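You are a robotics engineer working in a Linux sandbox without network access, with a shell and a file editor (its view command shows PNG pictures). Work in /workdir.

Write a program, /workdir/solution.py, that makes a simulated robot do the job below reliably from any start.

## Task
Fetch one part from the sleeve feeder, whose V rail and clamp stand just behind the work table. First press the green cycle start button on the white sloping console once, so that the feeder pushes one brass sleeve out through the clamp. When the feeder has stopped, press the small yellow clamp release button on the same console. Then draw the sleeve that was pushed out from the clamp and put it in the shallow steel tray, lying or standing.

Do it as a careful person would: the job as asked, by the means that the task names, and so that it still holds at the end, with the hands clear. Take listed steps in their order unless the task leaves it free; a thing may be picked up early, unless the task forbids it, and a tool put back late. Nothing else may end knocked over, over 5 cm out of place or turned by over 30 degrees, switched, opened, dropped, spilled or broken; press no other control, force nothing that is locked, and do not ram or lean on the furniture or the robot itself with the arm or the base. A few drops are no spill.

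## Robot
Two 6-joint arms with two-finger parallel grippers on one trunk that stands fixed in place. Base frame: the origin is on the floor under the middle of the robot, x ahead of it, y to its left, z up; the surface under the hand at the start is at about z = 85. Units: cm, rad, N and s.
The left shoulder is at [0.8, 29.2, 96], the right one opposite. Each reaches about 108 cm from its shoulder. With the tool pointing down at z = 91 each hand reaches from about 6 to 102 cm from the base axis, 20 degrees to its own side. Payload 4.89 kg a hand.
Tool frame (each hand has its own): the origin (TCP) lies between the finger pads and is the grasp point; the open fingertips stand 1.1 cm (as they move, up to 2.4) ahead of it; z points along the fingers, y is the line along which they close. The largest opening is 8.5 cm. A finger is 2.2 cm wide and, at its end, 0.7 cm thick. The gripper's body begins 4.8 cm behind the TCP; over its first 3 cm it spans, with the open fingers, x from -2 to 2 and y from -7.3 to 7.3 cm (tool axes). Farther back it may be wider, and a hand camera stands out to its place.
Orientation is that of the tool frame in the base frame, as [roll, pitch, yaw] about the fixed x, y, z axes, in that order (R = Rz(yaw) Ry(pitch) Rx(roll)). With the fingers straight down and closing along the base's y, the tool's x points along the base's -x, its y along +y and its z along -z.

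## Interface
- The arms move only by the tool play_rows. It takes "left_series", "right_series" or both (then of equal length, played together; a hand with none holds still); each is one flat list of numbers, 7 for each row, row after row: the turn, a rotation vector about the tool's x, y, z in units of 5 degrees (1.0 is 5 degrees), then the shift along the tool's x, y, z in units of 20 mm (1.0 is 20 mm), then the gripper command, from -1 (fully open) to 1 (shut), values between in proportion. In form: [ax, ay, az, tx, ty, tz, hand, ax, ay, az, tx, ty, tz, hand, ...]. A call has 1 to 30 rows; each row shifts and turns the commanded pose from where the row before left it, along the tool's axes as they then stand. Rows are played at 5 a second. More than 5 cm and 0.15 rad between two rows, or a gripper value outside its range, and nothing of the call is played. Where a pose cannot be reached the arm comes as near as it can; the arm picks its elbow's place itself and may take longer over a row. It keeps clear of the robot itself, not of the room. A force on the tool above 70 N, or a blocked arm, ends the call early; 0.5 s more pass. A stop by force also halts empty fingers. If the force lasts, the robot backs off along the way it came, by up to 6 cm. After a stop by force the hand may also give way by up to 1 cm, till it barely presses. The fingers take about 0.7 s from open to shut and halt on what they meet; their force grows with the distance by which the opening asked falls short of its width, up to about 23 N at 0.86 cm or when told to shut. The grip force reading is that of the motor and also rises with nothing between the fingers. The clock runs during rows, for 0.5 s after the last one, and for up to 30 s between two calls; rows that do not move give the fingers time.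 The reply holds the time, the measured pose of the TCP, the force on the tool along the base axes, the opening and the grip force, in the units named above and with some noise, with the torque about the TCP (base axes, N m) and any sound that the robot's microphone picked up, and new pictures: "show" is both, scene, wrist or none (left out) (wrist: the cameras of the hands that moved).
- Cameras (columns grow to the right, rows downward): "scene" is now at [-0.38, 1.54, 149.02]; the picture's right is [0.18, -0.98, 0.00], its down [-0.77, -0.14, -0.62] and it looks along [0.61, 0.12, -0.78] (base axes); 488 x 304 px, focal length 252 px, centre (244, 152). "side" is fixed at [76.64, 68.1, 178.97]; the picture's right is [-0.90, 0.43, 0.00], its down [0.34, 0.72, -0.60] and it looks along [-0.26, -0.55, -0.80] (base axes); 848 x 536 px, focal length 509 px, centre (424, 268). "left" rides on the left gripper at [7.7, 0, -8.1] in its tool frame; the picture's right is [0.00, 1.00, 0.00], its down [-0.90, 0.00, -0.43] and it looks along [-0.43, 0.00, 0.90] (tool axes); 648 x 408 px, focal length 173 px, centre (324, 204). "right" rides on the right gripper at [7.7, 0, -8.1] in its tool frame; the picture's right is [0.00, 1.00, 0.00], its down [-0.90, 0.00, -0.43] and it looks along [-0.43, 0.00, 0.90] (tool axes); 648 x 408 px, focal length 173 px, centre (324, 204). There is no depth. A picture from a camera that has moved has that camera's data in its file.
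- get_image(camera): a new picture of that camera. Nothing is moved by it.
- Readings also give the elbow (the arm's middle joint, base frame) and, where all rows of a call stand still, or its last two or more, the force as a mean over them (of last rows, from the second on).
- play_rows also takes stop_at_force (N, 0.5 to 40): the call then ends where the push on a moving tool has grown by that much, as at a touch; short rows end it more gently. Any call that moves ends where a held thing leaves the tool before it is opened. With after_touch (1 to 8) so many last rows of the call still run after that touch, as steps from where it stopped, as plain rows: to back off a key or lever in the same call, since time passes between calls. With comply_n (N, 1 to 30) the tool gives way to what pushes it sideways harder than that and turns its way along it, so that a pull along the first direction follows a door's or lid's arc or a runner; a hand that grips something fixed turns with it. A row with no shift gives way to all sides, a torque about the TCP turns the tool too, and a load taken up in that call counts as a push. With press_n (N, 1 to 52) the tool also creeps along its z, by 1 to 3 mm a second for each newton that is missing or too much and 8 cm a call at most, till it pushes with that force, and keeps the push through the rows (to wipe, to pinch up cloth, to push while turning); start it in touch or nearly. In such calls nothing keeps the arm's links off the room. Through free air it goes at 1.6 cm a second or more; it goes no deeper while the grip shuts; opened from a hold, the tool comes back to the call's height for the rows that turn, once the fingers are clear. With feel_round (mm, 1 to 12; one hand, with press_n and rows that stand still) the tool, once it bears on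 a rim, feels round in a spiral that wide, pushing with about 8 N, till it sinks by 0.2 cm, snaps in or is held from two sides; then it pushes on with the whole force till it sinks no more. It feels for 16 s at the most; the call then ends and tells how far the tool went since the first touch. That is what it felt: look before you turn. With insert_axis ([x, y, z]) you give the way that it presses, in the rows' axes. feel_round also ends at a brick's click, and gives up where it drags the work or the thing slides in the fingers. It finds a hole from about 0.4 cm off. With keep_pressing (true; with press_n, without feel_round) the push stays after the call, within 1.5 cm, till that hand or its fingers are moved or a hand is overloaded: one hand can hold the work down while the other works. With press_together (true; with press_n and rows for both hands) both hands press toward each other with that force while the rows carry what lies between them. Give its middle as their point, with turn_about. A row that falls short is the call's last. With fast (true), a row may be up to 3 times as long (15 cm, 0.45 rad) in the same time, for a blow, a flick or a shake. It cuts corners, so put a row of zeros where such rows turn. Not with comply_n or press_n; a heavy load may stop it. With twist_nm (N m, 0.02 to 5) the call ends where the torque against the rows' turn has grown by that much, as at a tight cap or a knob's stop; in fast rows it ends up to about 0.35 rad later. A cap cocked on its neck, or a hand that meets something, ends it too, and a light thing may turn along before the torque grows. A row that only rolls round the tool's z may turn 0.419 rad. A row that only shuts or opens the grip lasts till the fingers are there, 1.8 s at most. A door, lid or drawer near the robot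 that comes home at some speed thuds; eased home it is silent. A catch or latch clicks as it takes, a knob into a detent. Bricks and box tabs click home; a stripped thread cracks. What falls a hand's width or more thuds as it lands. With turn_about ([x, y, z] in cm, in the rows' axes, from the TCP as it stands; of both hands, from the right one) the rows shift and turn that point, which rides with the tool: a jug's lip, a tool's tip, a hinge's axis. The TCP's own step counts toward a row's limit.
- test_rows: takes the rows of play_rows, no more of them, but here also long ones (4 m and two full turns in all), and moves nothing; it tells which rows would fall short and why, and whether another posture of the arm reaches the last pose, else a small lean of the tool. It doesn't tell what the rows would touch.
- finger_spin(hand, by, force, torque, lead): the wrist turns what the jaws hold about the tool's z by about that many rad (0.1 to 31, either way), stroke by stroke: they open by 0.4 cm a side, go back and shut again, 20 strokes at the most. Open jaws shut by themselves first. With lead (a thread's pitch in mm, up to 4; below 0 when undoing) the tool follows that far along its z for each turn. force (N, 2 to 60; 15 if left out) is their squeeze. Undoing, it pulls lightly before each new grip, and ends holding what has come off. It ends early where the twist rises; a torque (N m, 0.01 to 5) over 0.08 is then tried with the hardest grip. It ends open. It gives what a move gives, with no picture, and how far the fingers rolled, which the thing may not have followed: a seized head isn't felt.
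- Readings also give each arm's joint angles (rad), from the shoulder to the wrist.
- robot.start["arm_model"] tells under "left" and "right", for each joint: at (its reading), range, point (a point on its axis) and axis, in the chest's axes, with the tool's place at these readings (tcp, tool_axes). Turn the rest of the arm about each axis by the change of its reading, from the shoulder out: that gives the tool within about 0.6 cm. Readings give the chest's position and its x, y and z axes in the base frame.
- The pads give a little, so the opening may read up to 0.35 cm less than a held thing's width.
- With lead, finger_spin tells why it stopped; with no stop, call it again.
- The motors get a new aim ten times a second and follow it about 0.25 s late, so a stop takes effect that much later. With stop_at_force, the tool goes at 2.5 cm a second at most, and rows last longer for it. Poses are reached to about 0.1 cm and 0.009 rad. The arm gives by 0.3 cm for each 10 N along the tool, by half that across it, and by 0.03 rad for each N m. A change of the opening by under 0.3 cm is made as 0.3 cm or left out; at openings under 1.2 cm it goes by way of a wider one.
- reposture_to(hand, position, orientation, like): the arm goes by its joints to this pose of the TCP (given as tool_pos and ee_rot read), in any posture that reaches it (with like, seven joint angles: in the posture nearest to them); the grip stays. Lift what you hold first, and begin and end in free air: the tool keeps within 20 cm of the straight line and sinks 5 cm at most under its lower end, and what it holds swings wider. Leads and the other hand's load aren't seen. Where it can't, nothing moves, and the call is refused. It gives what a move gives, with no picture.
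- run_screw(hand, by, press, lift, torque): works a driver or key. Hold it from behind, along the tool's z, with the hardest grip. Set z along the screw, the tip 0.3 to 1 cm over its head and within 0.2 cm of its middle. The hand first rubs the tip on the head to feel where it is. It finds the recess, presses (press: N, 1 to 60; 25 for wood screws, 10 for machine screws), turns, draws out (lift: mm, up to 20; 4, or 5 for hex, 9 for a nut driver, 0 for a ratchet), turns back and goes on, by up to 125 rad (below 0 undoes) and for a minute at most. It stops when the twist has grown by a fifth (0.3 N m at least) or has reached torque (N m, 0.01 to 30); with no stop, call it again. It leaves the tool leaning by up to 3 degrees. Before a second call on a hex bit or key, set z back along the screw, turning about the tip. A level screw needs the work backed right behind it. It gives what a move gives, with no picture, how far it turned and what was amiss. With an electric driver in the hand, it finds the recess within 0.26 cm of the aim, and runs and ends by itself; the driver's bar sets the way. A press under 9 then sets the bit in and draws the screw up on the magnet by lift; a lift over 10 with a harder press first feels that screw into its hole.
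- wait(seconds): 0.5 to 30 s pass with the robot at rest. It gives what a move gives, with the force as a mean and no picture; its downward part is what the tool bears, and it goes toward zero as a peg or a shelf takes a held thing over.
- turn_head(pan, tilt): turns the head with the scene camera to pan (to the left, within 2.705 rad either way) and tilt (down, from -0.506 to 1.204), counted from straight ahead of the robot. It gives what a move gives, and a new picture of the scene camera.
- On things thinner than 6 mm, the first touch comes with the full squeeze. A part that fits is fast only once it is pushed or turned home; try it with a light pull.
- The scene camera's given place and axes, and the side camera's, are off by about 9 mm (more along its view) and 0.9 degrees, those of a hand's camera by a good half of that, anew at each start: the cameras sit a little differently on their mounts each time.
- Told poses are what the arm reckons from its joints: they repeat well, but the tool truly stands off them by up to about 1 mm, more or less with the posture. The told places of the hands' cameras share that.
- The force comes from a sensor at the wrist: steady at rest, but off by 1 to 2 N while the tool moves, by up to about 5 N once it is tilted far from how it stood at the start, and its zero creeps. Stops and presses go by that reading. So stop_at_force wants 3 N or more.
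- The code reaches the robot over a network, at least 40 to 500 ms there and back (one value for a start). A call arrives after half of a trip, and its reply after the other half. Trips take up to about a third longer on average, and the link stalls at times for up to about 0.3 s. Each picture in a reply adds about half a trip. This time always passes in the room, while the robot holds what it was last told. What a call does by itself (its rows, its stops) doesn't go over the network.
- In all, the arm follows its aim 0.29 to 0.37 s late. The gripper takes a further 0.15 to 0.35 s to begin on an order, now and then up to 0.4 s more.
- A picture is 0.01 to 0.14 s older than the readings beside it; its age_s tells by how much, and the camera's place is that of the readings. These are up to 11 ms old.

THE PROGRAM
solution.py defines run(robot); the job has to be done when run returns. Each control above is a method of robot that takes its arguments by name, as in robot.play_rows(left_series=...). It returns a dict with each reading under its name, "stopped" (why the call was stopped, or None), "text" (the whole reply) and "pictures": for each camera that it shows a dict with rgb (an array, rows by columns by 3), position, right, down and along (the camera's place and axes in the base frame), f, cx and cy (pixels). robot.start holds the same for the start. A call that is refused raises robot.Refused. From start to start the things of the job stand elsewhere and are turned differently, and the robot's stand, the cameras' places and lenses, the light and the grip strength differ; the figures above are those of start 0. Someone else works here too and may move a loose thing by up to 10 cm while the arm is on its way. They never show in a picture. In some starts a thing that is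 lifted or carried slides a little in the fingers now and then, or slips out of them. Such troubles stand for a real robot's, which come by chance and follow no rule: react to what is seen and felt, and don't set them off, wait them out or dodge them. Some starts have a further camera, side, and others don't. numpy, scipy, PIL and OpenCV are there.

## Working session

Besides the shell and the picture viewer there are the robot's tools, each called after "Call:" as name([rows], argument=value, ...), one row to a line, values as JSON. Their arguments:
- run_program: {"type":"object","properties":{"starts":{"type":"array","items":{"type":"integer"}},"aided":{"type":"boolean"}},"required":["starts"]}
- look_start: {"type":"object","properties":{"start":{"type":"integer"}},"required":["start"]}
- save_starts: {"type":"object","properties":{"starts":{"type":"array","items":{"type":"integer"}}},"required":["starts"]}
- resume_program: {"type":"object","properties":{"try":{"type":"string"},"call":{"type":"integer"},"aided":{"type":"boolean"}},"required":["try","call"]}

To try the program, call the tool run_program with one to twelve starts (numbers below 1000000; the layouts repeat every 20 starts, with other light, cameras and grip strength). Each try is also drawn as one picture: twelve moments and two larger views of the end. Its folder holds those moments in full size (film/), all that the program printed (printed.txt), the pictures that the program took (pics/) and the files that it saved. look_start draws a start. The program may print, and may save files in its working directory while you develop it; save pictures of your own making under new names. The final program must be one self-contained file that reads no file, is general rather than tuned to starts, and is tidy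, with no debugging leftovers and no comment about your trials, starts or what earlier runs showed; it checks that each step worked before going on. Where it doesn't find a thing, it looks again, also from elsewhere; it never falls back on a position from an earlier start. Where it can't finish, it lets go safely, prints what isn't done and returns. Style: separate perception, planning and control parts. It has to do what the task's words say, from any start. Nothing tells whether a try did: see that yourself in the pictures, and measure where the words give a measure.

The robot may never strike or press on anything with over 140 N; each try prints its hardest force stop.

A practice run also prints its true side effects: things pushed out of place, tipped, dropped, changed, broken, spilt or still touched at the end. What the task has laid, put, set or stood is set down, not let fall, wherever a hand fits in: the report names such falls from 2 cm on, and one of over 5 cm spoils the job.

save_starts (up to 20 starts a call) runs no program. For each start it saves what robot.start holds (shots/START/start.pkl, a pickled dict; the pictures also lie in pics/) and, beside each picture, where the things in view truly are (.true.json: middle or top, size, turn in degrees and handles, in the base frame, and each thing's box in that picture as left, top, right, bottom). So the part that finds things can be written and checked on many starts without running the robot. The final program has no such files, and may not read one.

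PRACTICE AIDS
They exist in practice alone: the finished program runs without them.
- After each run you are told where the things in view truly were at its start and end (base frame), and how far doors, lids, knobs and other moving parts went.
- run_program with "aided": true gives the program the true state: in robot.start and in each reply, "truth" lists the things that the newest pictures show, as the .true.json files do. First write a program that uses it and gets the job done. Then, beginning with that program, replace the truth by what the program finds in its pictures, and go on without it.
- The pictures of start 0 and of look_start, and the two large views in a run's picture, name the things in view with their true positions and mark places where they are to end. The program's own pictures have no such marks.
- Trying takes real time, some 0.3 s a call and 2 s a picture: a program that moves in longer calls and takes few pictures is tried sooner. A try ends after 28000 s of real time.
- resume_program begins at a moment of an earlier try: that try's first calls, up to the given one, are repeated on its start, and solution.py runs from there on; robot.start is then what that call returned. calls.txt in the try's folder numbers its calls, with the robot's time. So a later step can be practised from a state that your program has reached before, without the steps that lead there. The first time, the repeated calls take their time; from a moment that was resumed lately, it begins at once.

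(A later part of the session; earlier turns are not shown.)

Call:
run_program(starts=[100,101,102,103,104,105,106,107,108,109])

```text
start 100: the program ran to its end; ended at 110 s after 73 calls; force stops 0; side effects: none; picture: runs/018_start100/film.png
truly, at the start (base frame, cm): cycle start button middle [82.5, 3.2, 95.8], slid to -0.0 (shut 0.0, open 0.4); clamp release button middle [82.5, -12.0, 95.8], slid to -0.0 (shut 0.0, open 0.4); brass sleeve middle [93.5, 38.3, 104.8], turned -180.0 degrees; blank tray top [33.5, 27.1, 85.4], turned 91.0 degrees; gauge plunger middle [61.0, -41.0, 105.2], slid to -0.0 (shut 0.0, open 5.2); parts scale tare button middle [52.9, -6.5, 86.9], slid to -0.0 (shut 0.0, open 0.2); cleaning cloth middle [61.0, -22.0, 85.3], its own corners [[54.3, -16.1, 85.1], [54.2, -16.7, 85.3], [54.6, -16.6, 85.4], [54.9, -16.2, 85.6]], 27% lying open; parts scale middle [61.5, -1.0, 85.9], turned -90.0 degrees; steel tray middle [33.5, 27.1, 86.1], turned 91.0 degrees; feeder emergency stop middle [78.3, -26.8, 95.9], slid to 0.0 (shut 0.0, open 0.8); ram out button middle [77.0, -19.6, 92.2], slid to -0.0 (shut 0.0, open 0.4); ram back button middle [77.0, -12.0, 92.2], slid to -0.0 (shut 0.0, open 0.4); turned brass sleeve middle [57.0, 18.0, 88.3], turned 20.0 degrees
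truly, at the end (base frame, cm): cycle start button middle [82.5, 3.2, 95.8], slid to -0.0 (shut 0.0, open 0.4); clamp release button middle [82.5, -12.0, 95.8], slid to -0.0 (shut 0.0, open 0.4); brass sleeve middle [32.8, 26.4, 88.1], turned 41.0 degrees; blank tray top [33.5, 27.1, 85.4], turned 91.0 degrees; steel tray middle [33.5, 27.1, 86.1], turned 91.0 degrees; gauge plunger middle [61.0, -41.0, 105.2], slid to -0.0 (shut 0.0, open 5.2); turned brass sleeve middle [57.0, 18.0, 88.3], turned 20.0 degrees; parts scale tare button middle [52.9, -6.5, 86.9], slid to -0.0 (shut 0.0, open 0.2); parts scale middle [61.5, -1.0, 85.9], turned -90.0 degrees; turned brass sleeve middle [64.4, 30.0, 88.9], turned -27.0 degrees; press lever middle [70.7, -67.6, 114.8], turned to -0.0 degrees (shut 0.0, open 80.0); turned brass sleeve middle [68.5, 17.0, 88.3], turned 67.0 degrees; pocket tray middle [60.5, 37.5, 85.8], turned -90.0 degrees; press ram middle [69.0, -63.0, 103.0], slid to 0.0 (shut 0.0, open 3.6)
truly, parts that move: cycle start button slides from 0 (shut) to 4 (open) mm: -0 at the start, -0 to -0 on the way, -0 at the end; clamp release button slides from 0 (shut) to 4 (open) mm: -0 at the start, -0 to -0 on the way, -0 at the end; gauge plunger slides from 0 (shut) to 52 (open) mm: -0 at the start, -0 to -0 on the way, -0 at the end; parts scale tare button slides from 0 (shut) to 2 (open) mm: -0 at the start, -0 to -0 on the way, -0 at the end; feeder emergency stop slides from 0 (shut) to 8 (open) mm: 0 at the start, 0 to 0 on the way, 0 at the end; ram out button slides from 0 (shut) to 4 (open) mm: -0 at the start, -0 to -0 on the way, -0 at the end; ram back button slides from 0 (shut) to 4 (open) mm: -0 at the start, -0 to -0 on the way, -0 at the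 end; press lever turns from 0 (shut) to 80 (open) degrees: -0 at the start, -0 to -0 on the way, -0 at the end
Done: the sleeve is in the tray.

start 101: the program ran to its end; ended at 115 s after 73 calls; force stops 0; side effects: none; picture: runs/018_start101/film.png
truly, at the start (base frame, cm): cycle start button middle [87.5, 3.2, 95.8], slid to -0.0 (shut 0.0, open 0.4); clamp release button middle [87.5, -12.0, 95.8], slid to -0.0 (shut 0.0, open 0.4); brass sleeve middle [98.5, 38.3, 104.8], turned 180.0 degrees; blank tray top [39.3, 10.9, 85.4], turned -62.0 degrees; gauge plunger middle [66.0, -41.0, 105.2], slid to -0.0 (shut 0.0, open 5.2); steel tray middle [39.3, 10.9, 86.1], turned -62.0 degrees; turned brass sleeve middle [62.0, 18.0, 88.3], turned 20.0 degrees; cleaning cloth middle [66.0, -22.0, 85.3], its own corners [[59.3, -16.1, 85.1], [59.2, -16.7, 85.3], [59.6, -16.6, 85.4], [59.9, -16.2, 85.6]], 27% lying open; parts scale tare button middle [57.9, -6.5, 86.9], slid to -0.0 (shut 0.0, open 0.2); feeder emergency stop middle [83.3, -26.8, 95.9], slid to 0.0 (shut 0.0, open 0.8); turned brass sleeve middle [73.5, 17.0, 88.3], turned 67.0 degrees; turned brass sleeve middle [69.4, 30.0, 88.9], turned -27.0 degrees; parts scale middle [66.5, -1.0, 85.9], turned -90.0 degrees; ram out button middle [82.0, -19.6, 92.2], slid to -0.0 (shut 0.0, open 0.4)
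truly, at the end (base frame, cm): cycle start button middle [87.5, 3.2, 95.8], slid to -0.0 (shut 0.0, open 0.4); clamp release button middle [87.5, -12.0, 95.8], slid to -0.0 (shut 0.0, open 0.4); brass sleeve middle [40.0, 11.4, 88.1], turned 27.0 degrees; blank tray top [39.3, 10.9, 85.4], turned -62.0 degrees; steel tray middle [39.3, 10.9, 86.1], turned -62.0 degrees; parts scale tare button middle [57.9, -6.5, 86.9], slid to -0.0 (shut 0.0, open 0.2); gauge plunger middle [66.0, -41.0, 105.2], slid to -0.0 (shut 0.0, open 5.2); turned brass sleeve middle [62.0, 18.0, 88.3], turned 20.0 degrees; parts scale middle [66.5, -1.0, 85.9], turned -90.0 degrees; cleaning cloth middle [66.0, -22.0, 85.3], its own corners [[59.3, -16.1, 85.1], [59.2, -16.7, 85.3], [59.6, -16.6, 85.4], [59.9, -16.2, 85.6]], 27% lying open; press lever middle [75.7, -67.6, 114.8], turned to -0.0 degrees (shut 0.0, open 80.0)
truly, parts that move: cycle start button slides from 0 (shut) to 4 (open) mm: -0 at the start, -0 to -0 on the way, -0 at the end; clamp release button slides from 0 (shut) to 4 (open) mm: -0 at the start, -0 to -0 on the way, -0 at the end; gauge plunger slides from 0 (shut) to 52 (open) mm: -0 at the start, -0 to -0 on the way, -0 at the end; parts scale tare button slides from 0 (shut) to 2 (open) mm: -0 at the start, -0 to -0 on the way, -0 at the end; feeder emergency stop slides from 0 (shut) to 8 (open) mm: 0 at the start, 0 to 0 on the way, 0 at the end; ram out button slides from 0 (shut) to 4 (open) mm: -0 at the start, -0 to -0 on the way, -0 at the end; press lever turns from 0 (shut) to 80 (open) degrees: -0 at the start, -0 to -0 on the way, -0 at the end; slide back button slides from 0 (shut) to 4 (open) mm: -0 at the start, -0 to -0 on the way, -0 at the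 end
Done: the sleeve is in the tray.

start 102: the program ran to its end; ended at 107 s after 79 calls; force stops 0; side effects: none; picture: runs/018_start102/film.png
truly, at the start (base frame, cm): cycle start button middle [92.5, -1.8, 95.8], slid to -0.0 (shut 0.0, open 0.4); clamp release button middle [92.5, -17.0, 95.8], slid to -0.0 (shut 0.0, open 0.4); brass sleeve middle [103.5, 33.3, 104.8], turned -180.0 degrees; blank tray top [45.6, -17.1, 85.4], turned 178.0 degrees; turned brass sleeve middle [67.0, 13.0, 88.3], turned 20.0 degrees; turned brass sleeve middle [74.4, 25.0, 88.9], turned -27.0 degrees; pocket tray middle [70.5, 32.5, 85.8], turned -90.0 degrees; turned brass sleeve middle [78.5, 12.0, 88.3], turned 67.0 degrees; turned brass sleeve middle [74.4, 40.0, 88.9], turned -74.0 degrees
truly, at the end (base frame, cm): cycle start button middle [92.5, -1.8, 95.8], slid to -0.0 (shut 0.0, open 0.4); clamp release button middle [92.5, -17.0, 95.8], slid to -0.0 (shut 0.0, open 0.4); brass sleeve middle [45.8, -17.2, 88.1], turned 44.0 degrees; blank tray top [45.6, -17.1, 85.4], turned 178.0 degrees; steel tray middle [45.6, -17.1, 86.1], turned 178.0 degrees; parts scale tare button middle [62.9, -11.5, 86.9], slid to -0.0 (shut 0.0, open 0.2); gauge plunger middle [71.0, -46.0, 105.2], slid to -0.0 (shut 0.0, open 5.2); cleaning cloth middle [71.0, -27.0, 85.3], its own corners [[64.3, -21.1, 85.1], [64.2, -21.7, 85.3], [64.6, -21.6, 85.4], [64.9, -21.2, 85.6]], 27% lying open
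truly, parts that move: cycle start button slides from 0 (shut) to 4 (open) mm: -0 at the start, -0 to -0 on the way, -0 at the end; clamp release button slides from 0 (shut) to 4 (open) mm: -0 at the start, -0 to -0 on the way, -0 at the end; gauge plunger slides from 0 (shut) to 52 (open) mm: -0 at the start, -0 to -0 on the way, -0 at the end; clamp pad slides from 0 (shut) to 8 (open) mm: 0 at the start, 0 to 3.5 on the way, 0 at the end; slide back button slides from 0 (shut) to 4 (open) mm: -0 at the start, -0 to -0 on the way, -0 at the end; parts scale tare button slides from 0 (shut) to 2 (open) mm: -0 at the start, -0 to -0 on the way, -0 at the end; slide out button slides from 0 (shut) to 4 (open) mm: -0 at the start, -0 to -0 on the way, -0 at the end; clamp button slides from 0 (shut) to 4 (open) mm: -0 at the start, -0 to -0 on the way, -0 at the end
Done: the sleeve is in the tray.

start 103: the program ran to its end; ended at 116 s after 77 calls; force stops 0; side effects: none; picture: runs/018_start103/film.png
truly, at the start (base frame, cm): cycle start button middle [87.5, 3.2, 95.8], slid to -0.0 (shut 0.0, open 0.4); clamp release button middle [87.5, -12.0, 95.8], slid to -0.0 (shut 0.0, open 0.4); brass sleeve middle [98.5, 38.3, 104.8], turned -180.0 degrees; blank tray top [39.9, -5.6, 85.4], turned -18.0 degrees; gauge plunger middle [66.0, -41.0, 105.2], slid to -0.0 (shut 0.0, open 5.2); cleaning cloth middle [66.0, -22.0, 85.3], its own corners [[59.3, -16.1, 85.1], [59.2, -16.7, 85.3], [59.6, -16.6, 85.4], [59.9, -16.2, 85.6]], 27% lying open; parts scale tare button middle [57.9, -6.5, 86.9], slid to -0.0 (shut 0.0, open 0.2); steel tray middle [39.9, -5.6, 86.1], turned -18.0 degrees; offcut tin middle [61.0, -53.5, 88.0], turned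 -90.0 degrees; feeder emergency stop middle [83.3, -26.8, 95.9], slid to 0.0 (shut 0.0, open 0.8); brass offcut middle [61.0, -53.5, 85.7], turned -90.0 degrees; brass offcut middle [63.0, -53.9, 85.7], turned -82.0 degrees; ram out button middle [82.0, -19.6, 92.2], slid to -0.0 (shut 0.0, open 0.4)
truly, at the end (base frame, cm): cycle start button middle [87.5, 3.2, 95.8], slid to -0.0 (shut 0.0, open 0.4); clamp release button middle [87.5, -12.0, 95.8], slid to -0.0 (shut 0.0, open 0.4); brass sleeve middle [40.0, -5.5, 88.1], turned 30.0 degrees; blank tray top [39.9, -5.6, 85.4], turned -18.0 degrees; steel tray middle [39.9, -5.6, 86.1], turned -18.0 degrees; gauge plunger middle [66.0, -41.0, 105.2], slid to -0.0 (shut 0.0, open 5.2); parts scale tare button middle [57.9, -6.5, 86.9], slid to -0.0 (shut 0.0, open 0.2); cleaning cloth middle [66.0, -22.0, 85.3], its own corners [[59.3, -16.1, 85.1], [59.2, -16.7, 85.3], [59.6, -16.6, 85.4], [59.9, -16.2, 85.6]], 27% lying open; parts scale middle [66.5, -1.0, 85.9], turned -90.0 degrees
truly, parts that move: cycle start button slides from 0 (shut) to 4 (open) mm: -0 at the start, -0 to -0 on the way, -0 at the end; clamp release button slides from 0 (shut) to 4 (open) mm: -0 at the start, -0 to -0 on the way, -0 at the end; gauge plunger slides from 0 (shut) to 52 (open) mm: -0 at the start, -0 to -0 on the way, -0 at the end; parts scale tare button slides from 0 (shut) to 2 (open) mm: -0 at the start, -0 to -0 on the way, -0 at the end; feeder emergency stop slides from 0 (shut) to 8 (open) mm: 0 at the start, 0 to 0 on the way, 0 at the end; ram out button slides from 0 (shut) to 4 (open) mm: -0 at the start, -0 to -0 on the way, -0 at the end; press lever turns from 0 (shut) to 80 (open) degrees: -0 at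 the start, -0 to -0 on the way, -0 at the end; slide back button slides from 0 (shut) to 4 (open) mm: -0 at the start, -0 to -0 on the way, -0 at the end
Done: the sleeve is in the tray.

start 104: the program ran to its end; ended at 117 s after 73 calls; force stops 0; side effects: none; picture: runs/018_start104/film.png
truly, at the start (base frame, cm): cycle start button middle [87.5, -1.8, 95.8], slid to -0.0 (shut 0.0, open 0.4); clamp release button middle [87.5, -17.0, 95.8], slid to -0.0 (shut 0.0, open 0.4); brass sleeve middle [98.5, 33.3, 104.8], turned 180.0 degrees; blank tray top [40.9, -1.3, 85.4], turned -81.0 degrees; gauge plunger middle [66.0, -46.0, 105.2], slid to -0.0 (shut 0.0, open 5.2); parts scale tare button middle [57.9, -11.5, 86.9], slid to -0.0 (shut 0.0, open 0.2); cleaning cloth middle [66.0, -27.0, 85.3], its own corners [[59.3, -21.1, 85.1], [59.2, -21.7, 85.3], [59.6, -21.6, 85.4], [59.9, -21.2, 85.6]], 27% lying open; feeder emergency stop middle [83.3, -31.8, 95.9], slid to 0.0 (shut 0.0, open 0.8); parts scale middle [66.5, -6.0, 85.9], turned -90.0 degrees; ram out button middle [82.0, -24.6, 92.2], slid to -0.0 (shut 0.0, open 0.4); steel tray middle [40.9, -1.3, 86.1], turned -81.0 degrees; ram back button middle [82.0, -17.0, 92.2], slid to -0.0 (shut 0.0, open 0.4); counter reset button middle [87.5, -24.6, 95.8], slid to -0.0 (shut 0.0, open 0.4); slide out button middle [82.0, -9.4, 92.2], slid to -0.0 (shut 0.0, open 0.4)
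truly, at the end (base frame, cm): cycle start button middle [87.5, -1.8, 95.8], slid to -0.0 (shut 0.0, open 0.4); clamp release button middle [87.5, -17.0, 95.8], slid to -0.0 (shut 0.0, open 0.4); brass sleeve middle [39.9, -1.7, 88.1], turned -162.0 degrees; blank tray top [40.9, -1.3, 85.4], turned -81.0 degrees; steel tray middle [40.9, -1.3, 86.1], turned -81.0 degrees; parts scale tare button middle [57.9, -11.5, 86.9], slid to -0.0 (shut 0.0, open 0.2); gauge plunger middle [66.0, -46.0, 105.2], slid to -0.0 (shut 0.0, open 5.2); parts scale middle [66.5, -6.0, 85.9], turned -90.0 degrees; turned brass sleeve middle [62.0, 13.0, 88.3], turned 20.0 degrees; cleaning cloth middle [66.0, -27.0, 85.3], its own corners [[59.3, -21.1, 85.1], [59.2, -21.7, 85.3], [59.6, -21.6, 85.4], [59.9, -21.2, 85.6]], 27% lying open
truly, parts that move: cycle start button slides from 0 (shut) to 4 (open) mm: -0 at the start, -0 to -0 on the way, -0 at the end; clamp release button slides from 0 (shut) to 4 (open) mm: -0 at the start, -0 to -0 on the way, -0 at the end; gauge plunger slides from 0 (shut) to 52 (open) mm: -0 at the start, -0 to -0 on the way, -0 at the end; parts scale tare button slides from 0 (shut) to 2 (open) mm: -0 at the start, -0 to -0 on the way, -0 at the end; feeder emergency stop slides from 0 (shut) to 8 (open) mm: 0 at the start, 0 to 0 on the way, 0 at the end; ram out button slides from 0 (shut) to 4 (open) mm: -0 at the start, -0 to -0 on the way, -0 at the end; ram back button slides from 0 (shut) to 4 (open) mm: -0 at the start, -0 to -0 on the way, -0 at the end; counter reset button slides from 0 (shut) to 4 (open) mm: -0 at the start, -0 to -0 on the way, -0 at the end
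Done: the sleeve is in the tray.

start 105: the program ran to its end; ended at 108 s after 77 calls; force stops 0; side effects: none; picture: runs/018_start105/film.png
truly, at the start (base frame, cm): cycle start button middle [87.5, 3.2, 95.8], slid to -0.0 (shut 0.0, open 0.4); clamp release button middle [87.5, -12.0, 95.8], slid to -0.0 (shut 0.0, open 0.4); brass sleeve middle [98.5, 38.3, 104.8], turned 180.0 degrees; blank tray top [41.1, -6.5, 85.4], turned -114.0 degrees; gauge plunger middle [66.0, -41.0, 105.2], slid to -0.0 (shut 0.0, open 5.2); turned brass sleeve middle [62.0, 18.0, 88.3], turned 20.0 degrees; parts scale tare button middle [57.9, -6.5, 86.9], slid to -0.0 (shut 0.0, open 0.2); cleaning cloth middle [66.0, -22.0, 85.3], its own corners [[59.3, -16.1, 85.1], [59.2, -16.7, 85.3], [59.6, -16.6, 85.4], [59.9, -16.2, 85.6]], 27% lying open; steel tray middle [41.1, -6.5, 86.1], turned -114.0 degrees; feeder emergency stop middle [83.3, -26.8, 95.9], slid to 0.0 (shut 0.0, open 0.8); parts scale middle [66.5, -1.0, 85.9], turned -90.0 degrees; ram out button middle [82.0, -19.6, 92.2], slid to -0.0 (shut 0.0, open 0.4); turned brass sleeve middle [73.5, 17.0, 88.3], turned 67.0 degrees; turned brass sleeve middle [69.4, 30.0, 88.9], turned -27.0 degrees; ram back button middle [82.0, -12.0, 92.2], slid to -0.0 (shut 0.0, open 0.4); counter reset button middle [87.5, -19.6, 95.8], slid to -0.0 (shut 0.0, open 0.4)
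truly, at the end (base frame, cm): cycle start button middle [87.5, 3.2, 95.8], slid to -0.0 (shut 0.0, open 0.4); clamp release button middle [87.5, -12.0, 95.8], slid to -0.0 (shut 0.0, open 0.4); brass sleeve middle [40.2, -7.2, 88.1], turned 31.0 degrees; blank tray top [41.1, -6.5, 85.4], turned -114.0 degrees; steel tray middle [41.1, -6.5, 86.1], turned -114.0 degrees; gauge plunger middle [66.0, -41.0, 105.2], slid to -0.0 (shut 0.0, open 5.2); parts scale tare button middle [57.9, -6.5, 86.9], slid to -0.0 (shut 0.0, open 0.2); cleaning cloth middle [66.0, -22.0, 85.3], its own corners [[59.3, -16.1, 85.1], [59.2, -16.7, 85.3], [59.6, -16.6, 85.4], [59.9, -16.2, 85.6]], 27% lying open; parts scale middle [66.5, -1.0, 85.9], turned -90.0 degrees; press lever middle [75.7, -67.6, 114.8], turned to -0.0 degrees (shut 0.0, open 80.0)
truly, parts that move: cycle start button slides from 0 (shut) to 4 (open) mm: -0 at the start, -0 to -0 on the way, -0 at the end; clamp release button slides from 0 (shut) to 4 (open) mm: -0 at the start, -0 to -0 on the way, -0 at the end; gauge plunger slides from 0 (shut) to 52 (open) mm: -0 at the start, -0 to -0 on the way, -0 at the end; parts scale tare button slides from 0 (shut) to 2 (open) mm: -0 at the start, -0 to -0 on the way, -0 at the end; feeder emergency stop slides from 0 (shut) to 8 (open) mm: 0 at the start, 0 to 0 on the way, 0 at the end; ram out button slides from 0 (shut) to 4 (open) mm: -0 at the start, -0 to -0 on the way, -0 at the end; ram back button slides from 0 (shut) to 4 (open) mm: -0 at the start, -0 to -0 on the way, -0 at the end; counter reset button slides from 0 (shut) to 4 (open) mm: -0 at the start, -0 to -0 on the way, -0 at the end
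Done: the sleeve is in the tray.

start 106: the program ran to its end; ended at 133 s after 73 calls; force stops 0; side effects: none; picture: runs/018_start106/film.png
truly, at the start (base frame, cm): cycle start button middle [87.5, 3.2, 95.8], slid to -0.0 (shut 0.0, open 0.4); clamp release button middle [87.5, -12.0, 95.8], slid to -0.0 (shut 0.0, open 0.4); brass sleeve middle [98.5, 38.3, 104.8], turned 180.0 degrees; blank tray top [40.3, 13.6, 85.4], turned 176.0 degrees; steel tray middle [40.3, 13.6, 86.1], turned 176.0 degrees
truly, at the end (base frame, cm): cycle start button middle [87.5, 3.2, 95.8], slid to -0.0 (shut 0.0, open 0.4); clamp release button middle [87.5, -12.0, 95.8], slid to -0.0 (shut 0.0, open 0.4); brass sleeve middle [40.1, 13.7, 88.1], turned 31.0 degrees; blank tray top [40.3, 13.6, 85.4], turned 176.0 degrees; steel tray middle [40.3, 13.6, 86.1], turned 176.0 degrees; parts scale tare button middle [57.9, -6.5, 86.9], slid to -0.0 (shut 0.0, open 0.2); gauge plunger middle [66.0, -41.0, 105.2], slid to -0.0 (shut 0.0, open 5.2); turned brass sleeve middle [62.0, 18.0, 88.3], turned 20.0 degrees; parts scale middle [66.5, -1.0, 85.9], turned -90.0 degrees; cleaning cloth middle [66.0, -22.0, 85.3], its own corners [[59.3, -16.1, 85.1], [59.2, -16.7, 85.3], [59.6, -16.6, 85.4], [59.9, -16.2, 85.6]], 27% lying open; turned brass sleeve middle [73.5, 17.0, 88.3], turned 67.0 degrees
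truly, parts that move: cycle start button slides from 0 (shut) to 4 (open) mm: -0 at the start, -0 to -0 on the way, -0 at the end; clamp release button slides from 0 (shut) to 4 (open) mm: -0 at the start, -0 to -0 on the way, -0 at the end; gauge plunger slides from 0 (shut) to 52 (open) mm: -0 at the start, -0 to -0 on the way, -0 at the end; press lever turns from 0 (shut) to 80 (open) degrees: -0 at the start, -0 to -0 on the way, -0 at the end; slide back button slides from 0 (shut) to 4 (open) mm: -0 at the start, -0 to -0 on the way, -0 at the end; clamp pad slides from 0 (shut) to 8 (open) mm: 0 at the start, 0 to 3.5 on the way, 0 at the end; clamp button slides from 0 (shut) to 4 (open) mm: -0 at the start, -0 to -0 on the way, -0 at the end; slide out button slides from 0 (shut) to 4 (open) mm: -0 at the start, -0 to -0 on the way, -0 at the end
Done: the sleeve is in the tray.

start 107: the program ran to its end; ended at 131 s after 73 calls; force stops 0; side effects: none; picture: runs/018_start107/film.png
truly, at the start (base frame, cm): cycle start button middle [92.5, 3.2, 95.8], slid to -0.0 (shut 0.0, open 0.4); clamp release button middle [92.5, -12.0, 95.8], slid to -0.0 (shut 0.0, open 0.4); brass sleeve middle [103.5, 38.3, 104.8], turned -180.0 degrees; blank tray top [44.2, 2.1, 85.4], turned -44.0 degrees; gauge plunger middle [71.0, -41.0, 105.2], slid to -0.0 (shut 0.0, open 5.2); parts scale tare button middle [62.9, -6.5, 86.9], slid to -0.0 (shut 0.0, open 0.2); steel tray middle [44.2, 2.1, 86.1], turned -44.0 degrees
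truly, at the end (base frame, cm): cycle start button middle [92.5, 3.2, 95.8], slid to -0.0 (shut 0.0, open 0.4); clamp release button middle [92.5, -12.0, 95.8], slid to -0.0 (shut 0.0, open 0.4); brass sleeve middle [43.2, 1.6, 88.1], turned 24.0 degrees; blank tray top [44.2, 2.1, 85.4], turned -44.0 degrees; steel tray middle [44.2, 2.1, 86.1], turned -44.0 degrees; parts scale tare button middle [62.9, -6.5, 86.9], slid to -0.0 (shut 0.0, open 0.2); gauge plunger middle [71.0, -41.0, 105.2], slid to -0.0 (shut 0.0, open 5.2); parts scale middle [71.5, -1.0, 85.9], turned -90.0 degrees; cleaning cloth middle [71.0, -22.0, 85.3], its own corners [[64.3, -16.1, 85.1], [64.2, -16.7, 85.3], [64.6, -16.6, 85.4], [64.9, -16.2, 85.6]], 27% lying open; turned brass sleeve middle [67.0, 18.0, 88.3], turned 20.0 degrees
truly, parts that move: cycle start button slides from 0 (shut) to 4 (open) mm: -0 at the start, -0 to -0 on the way, -0 at the end; clamp release button slides from 0 (shut) to 4 (open) mm: -0 at the start, -0 to -0 on the way, -0 at the end; gauge plunger slides from 0 (shut) to 52 (open) mm: -0 at the start, -0 to -0 on the way, -0 at the end; parts scale tare button slides from 0 (shut) to 2 (open) mm: -0 at the start, -0 to -0 on the way, -0 at the end; slide back button slides from 0 (shut) to 4 (open) mm: -0 at the start, -0 to -0 on the way, -0 at the end; clamp pad slides from 0 (shut) to 8 (open) mm: 0 at the start, 0 to 3.5 on the way, 0 at the end; slide out button slides from 0 (shut) to 4 (open) mm: -0 at the start, -0 to -0 on the way, -0 at the end; clamp button slides from 0 (shut) to 4 (open) mm: -0 at the start, -0 to -0 on the way, -0 at the end
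Done: the sleeve is in the tray.

start 108: the program ran to its end; ended at 125 s after 73 calls; force stops 0; side effects: none; picture: runs/018_start108/film.png
truly, at the start (base frame, cm): cycle start button middle [87.5, 3.2, 95.8], slid to -0.0 (shut 0.0, open 0.4); clamp release button middle [87.5, -12.0, 95.8], slid to -0.0 (shut 0.0, open 0.4); brass sleeve middle [98.5, 38.3, 104.8], turned -180.0 degrees; blank tray top [36.7, 20.1, 85.4], turned -90.0 degrees; steel tray middle [36.7, 20.1, 86.1], turned -90.0 degrees; turned brass sleeve middle [62.0, 18.0, 88.3], turned 20.0 degrees
truly, at the end (base frame, cm): cycle start button middle [87.5, 3.2, 95.8], slid to -0.0 (shut 0.0, open 0.4); clamp release button middle [87.5, -12.0, 95.8], slid to -0.0 (shut 0.0, open 0.4); brass sleeve middle [36.9, 20.0, 88.1], turned 34.0 degrees; blank tray top [36.7, 20.1, 85.4], turned -90.0 degrees; steel tray middle [36.7, 20.1, 86.1], turned -90.0 degrees; gauge plunger middle [66.0, -41.0, 105.2], slid to -0.0 (shut 0.0, open 5.2); parts scale tare button middle [57.9, -6.5, 86.9], slid to -0.0 (shut 0.0, open 0.2); turned brass sleeve middle [62.0, 18.0, 88.3], turned 20.0 degrees; parts scale middle [66.5, -1.0, 85.9], turned -90.0 degrees
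truly, parts that move: cycle start button slides from 0 (shut) to 4 (open) mm: -0 at the start, -0 to -0 on the way, -0 at the end; clamp release button slides from 0 (shut) to 4 (open) mm: -0 at the start, -0 to -0 on the way, -0 at the end; gauge plunger slides from 0 (shut) to 52 (open) mm: -0 at the start, -0 to -0 on the way, -0 at the end; press lever turns from 0 (shut) to 80 (open) degrees: -0 at the start, -0 to -0 on the way, -0 at the end; slide back button slides from 0 (shut) to 4 (open) mm: -0 at the start, -0 to -0 on the way, -0 at the end; clamp pad slides from 0 (shut) to 8 (open) mm: 0 at the start, 0 to 3.5 on the way, 0 at the end; clamp button slides from 0 (shut) to 4 (open) mm: -0 at the start, -0 to -0 on the way, -0 at the end; slide out button slides from 0 (shut) to 4 (open) mm: -0 at the start, -0 to -0 on the way, -0 at the end
Done: the sleeve is in the tray.

start 109: the program ran to its end; ended at 112 s after 73 calls; force stops 0; side effects: none; picture: runs/018_start109/film.png
truly, at the start (base frame, cm): cycle start button middle [82.5, 8.2, 95.8], slid to -0.0 (shut 0.0, open 0.4); clamp release button middle [82.5, -7.0, 95.8], slid to -0.0 (shut 0.0, open 0.4); brass sleeve middle [93.5, 43.3, 104.8], turned -180.0 degrees; blank tray top [36.8, 32.7, 85.4], turned 28.0 degrees; turned brass sleeve middle [57.0, 23.0, 88.3], turned 20.0 degrees; gauge plunger middle [61.0, -36.0, 105.2], slid to -0.0 (shut 0.0, open 5.2); turned brass sleeve middle [64.4, 35.0, 88.9], turned -27.0 degrees; steel tray middle [36.8, 32.7, 86.1], turned 28.0 degrees; turned brass sleeve middle [68.5, 22.0, 88.3], turned 67.0 degrees; pocket tray middle [60.5, 42.5, 85.8], turned -90.0 degrees
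truly, at the end (base frame, cm): cycle start button middle [82.5, 8.2, 95.8], slid to -0.0 (shut 0.0, open 0.4); clamp release button middle [82.5, -7.0, 95.8], slid to -0.0 (shut 0.0, open 0.4); brass sleeve middle [36.9, 33.0, 88.1], turned 54.0 degrees; blank tray top [36.8, 32.7, 85.4], turned 28.0 degrees; steel tray middle [36.8, 32.7, 86.1], turned 28.0 degrees; turned brass sleeve middle [57.0, 23.0, 88.3], turned 20.0 degrees; gauge plunger middle [61.0, -36.0, 105.2], slid to -0.0 (shut 0.0, open 5.2); parts scale tare button middle [52.9, -1.5, 86.9], slid to -0.0 (shut 0.0, open 0.2); turned brass sleeve middle [64.4, 35.0, 88.9], turned -27.0 degrees; turned brass sleeve middle [68.5, 22.0, 88.3], turned 67.0 degrees; parts scale middle [61.5, 4.0, 85.9], turned -90.0 degrees; press lever middle [70.7, -62.6, 114.8], turned to -0.0 degrees (shut 0.0, open 80.0); pocket tray middle [60.5, 42.5, 85.8], turned -90.0 degrees; press ram middle [69.0, -58.0, 103.0], slid to 0.0 (shut 0.0, open 3.6); blue-ringed brass sleeve middle [75.0, 31.5, 88.2], turned -121.0 degrees; turned brass sleeve middle [64.4, 50.0, 88.9], turned -74.0 degrees
truly, parts that move: cycle start button slides from 0 (shut) to 4 (open) mm: -0 at the start, -0 to -0 on the way, -0 at the end; clamp release button slides from 0 (shut) to 4 (open) mm: -0 at the start, -0 to -0 on the way, -0 at the end; gauge plunger slides from 0 (shut) to 52 (open) mm: -0 at the start, -0 to -0 on the way, -0 at the end; press lever turns from 0 (shut) to 80 (open) degrees: -0 at the start, -0 to -0 on the way, -0 at the end; press ram slides from 0 (shut) to 36 (open) mm: 0 at the start, 0 to 0 on the way, 0 at the end; parts scale tare button slides from 0 (shut) to 2 (open) mm: -0 at the start, -0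 to -0 on the way, -0 at the end; slide back button slides from 0 (shut) to 4 (open) mm: -0 at the start, -0 to -0 on the way, -0 at the end; clamp button slides from 0 (shut) to 4 (open) mm: -0 at the start, -0 to -0 on the way, -0 at the end
Done: the sleeve is in the tray.
```

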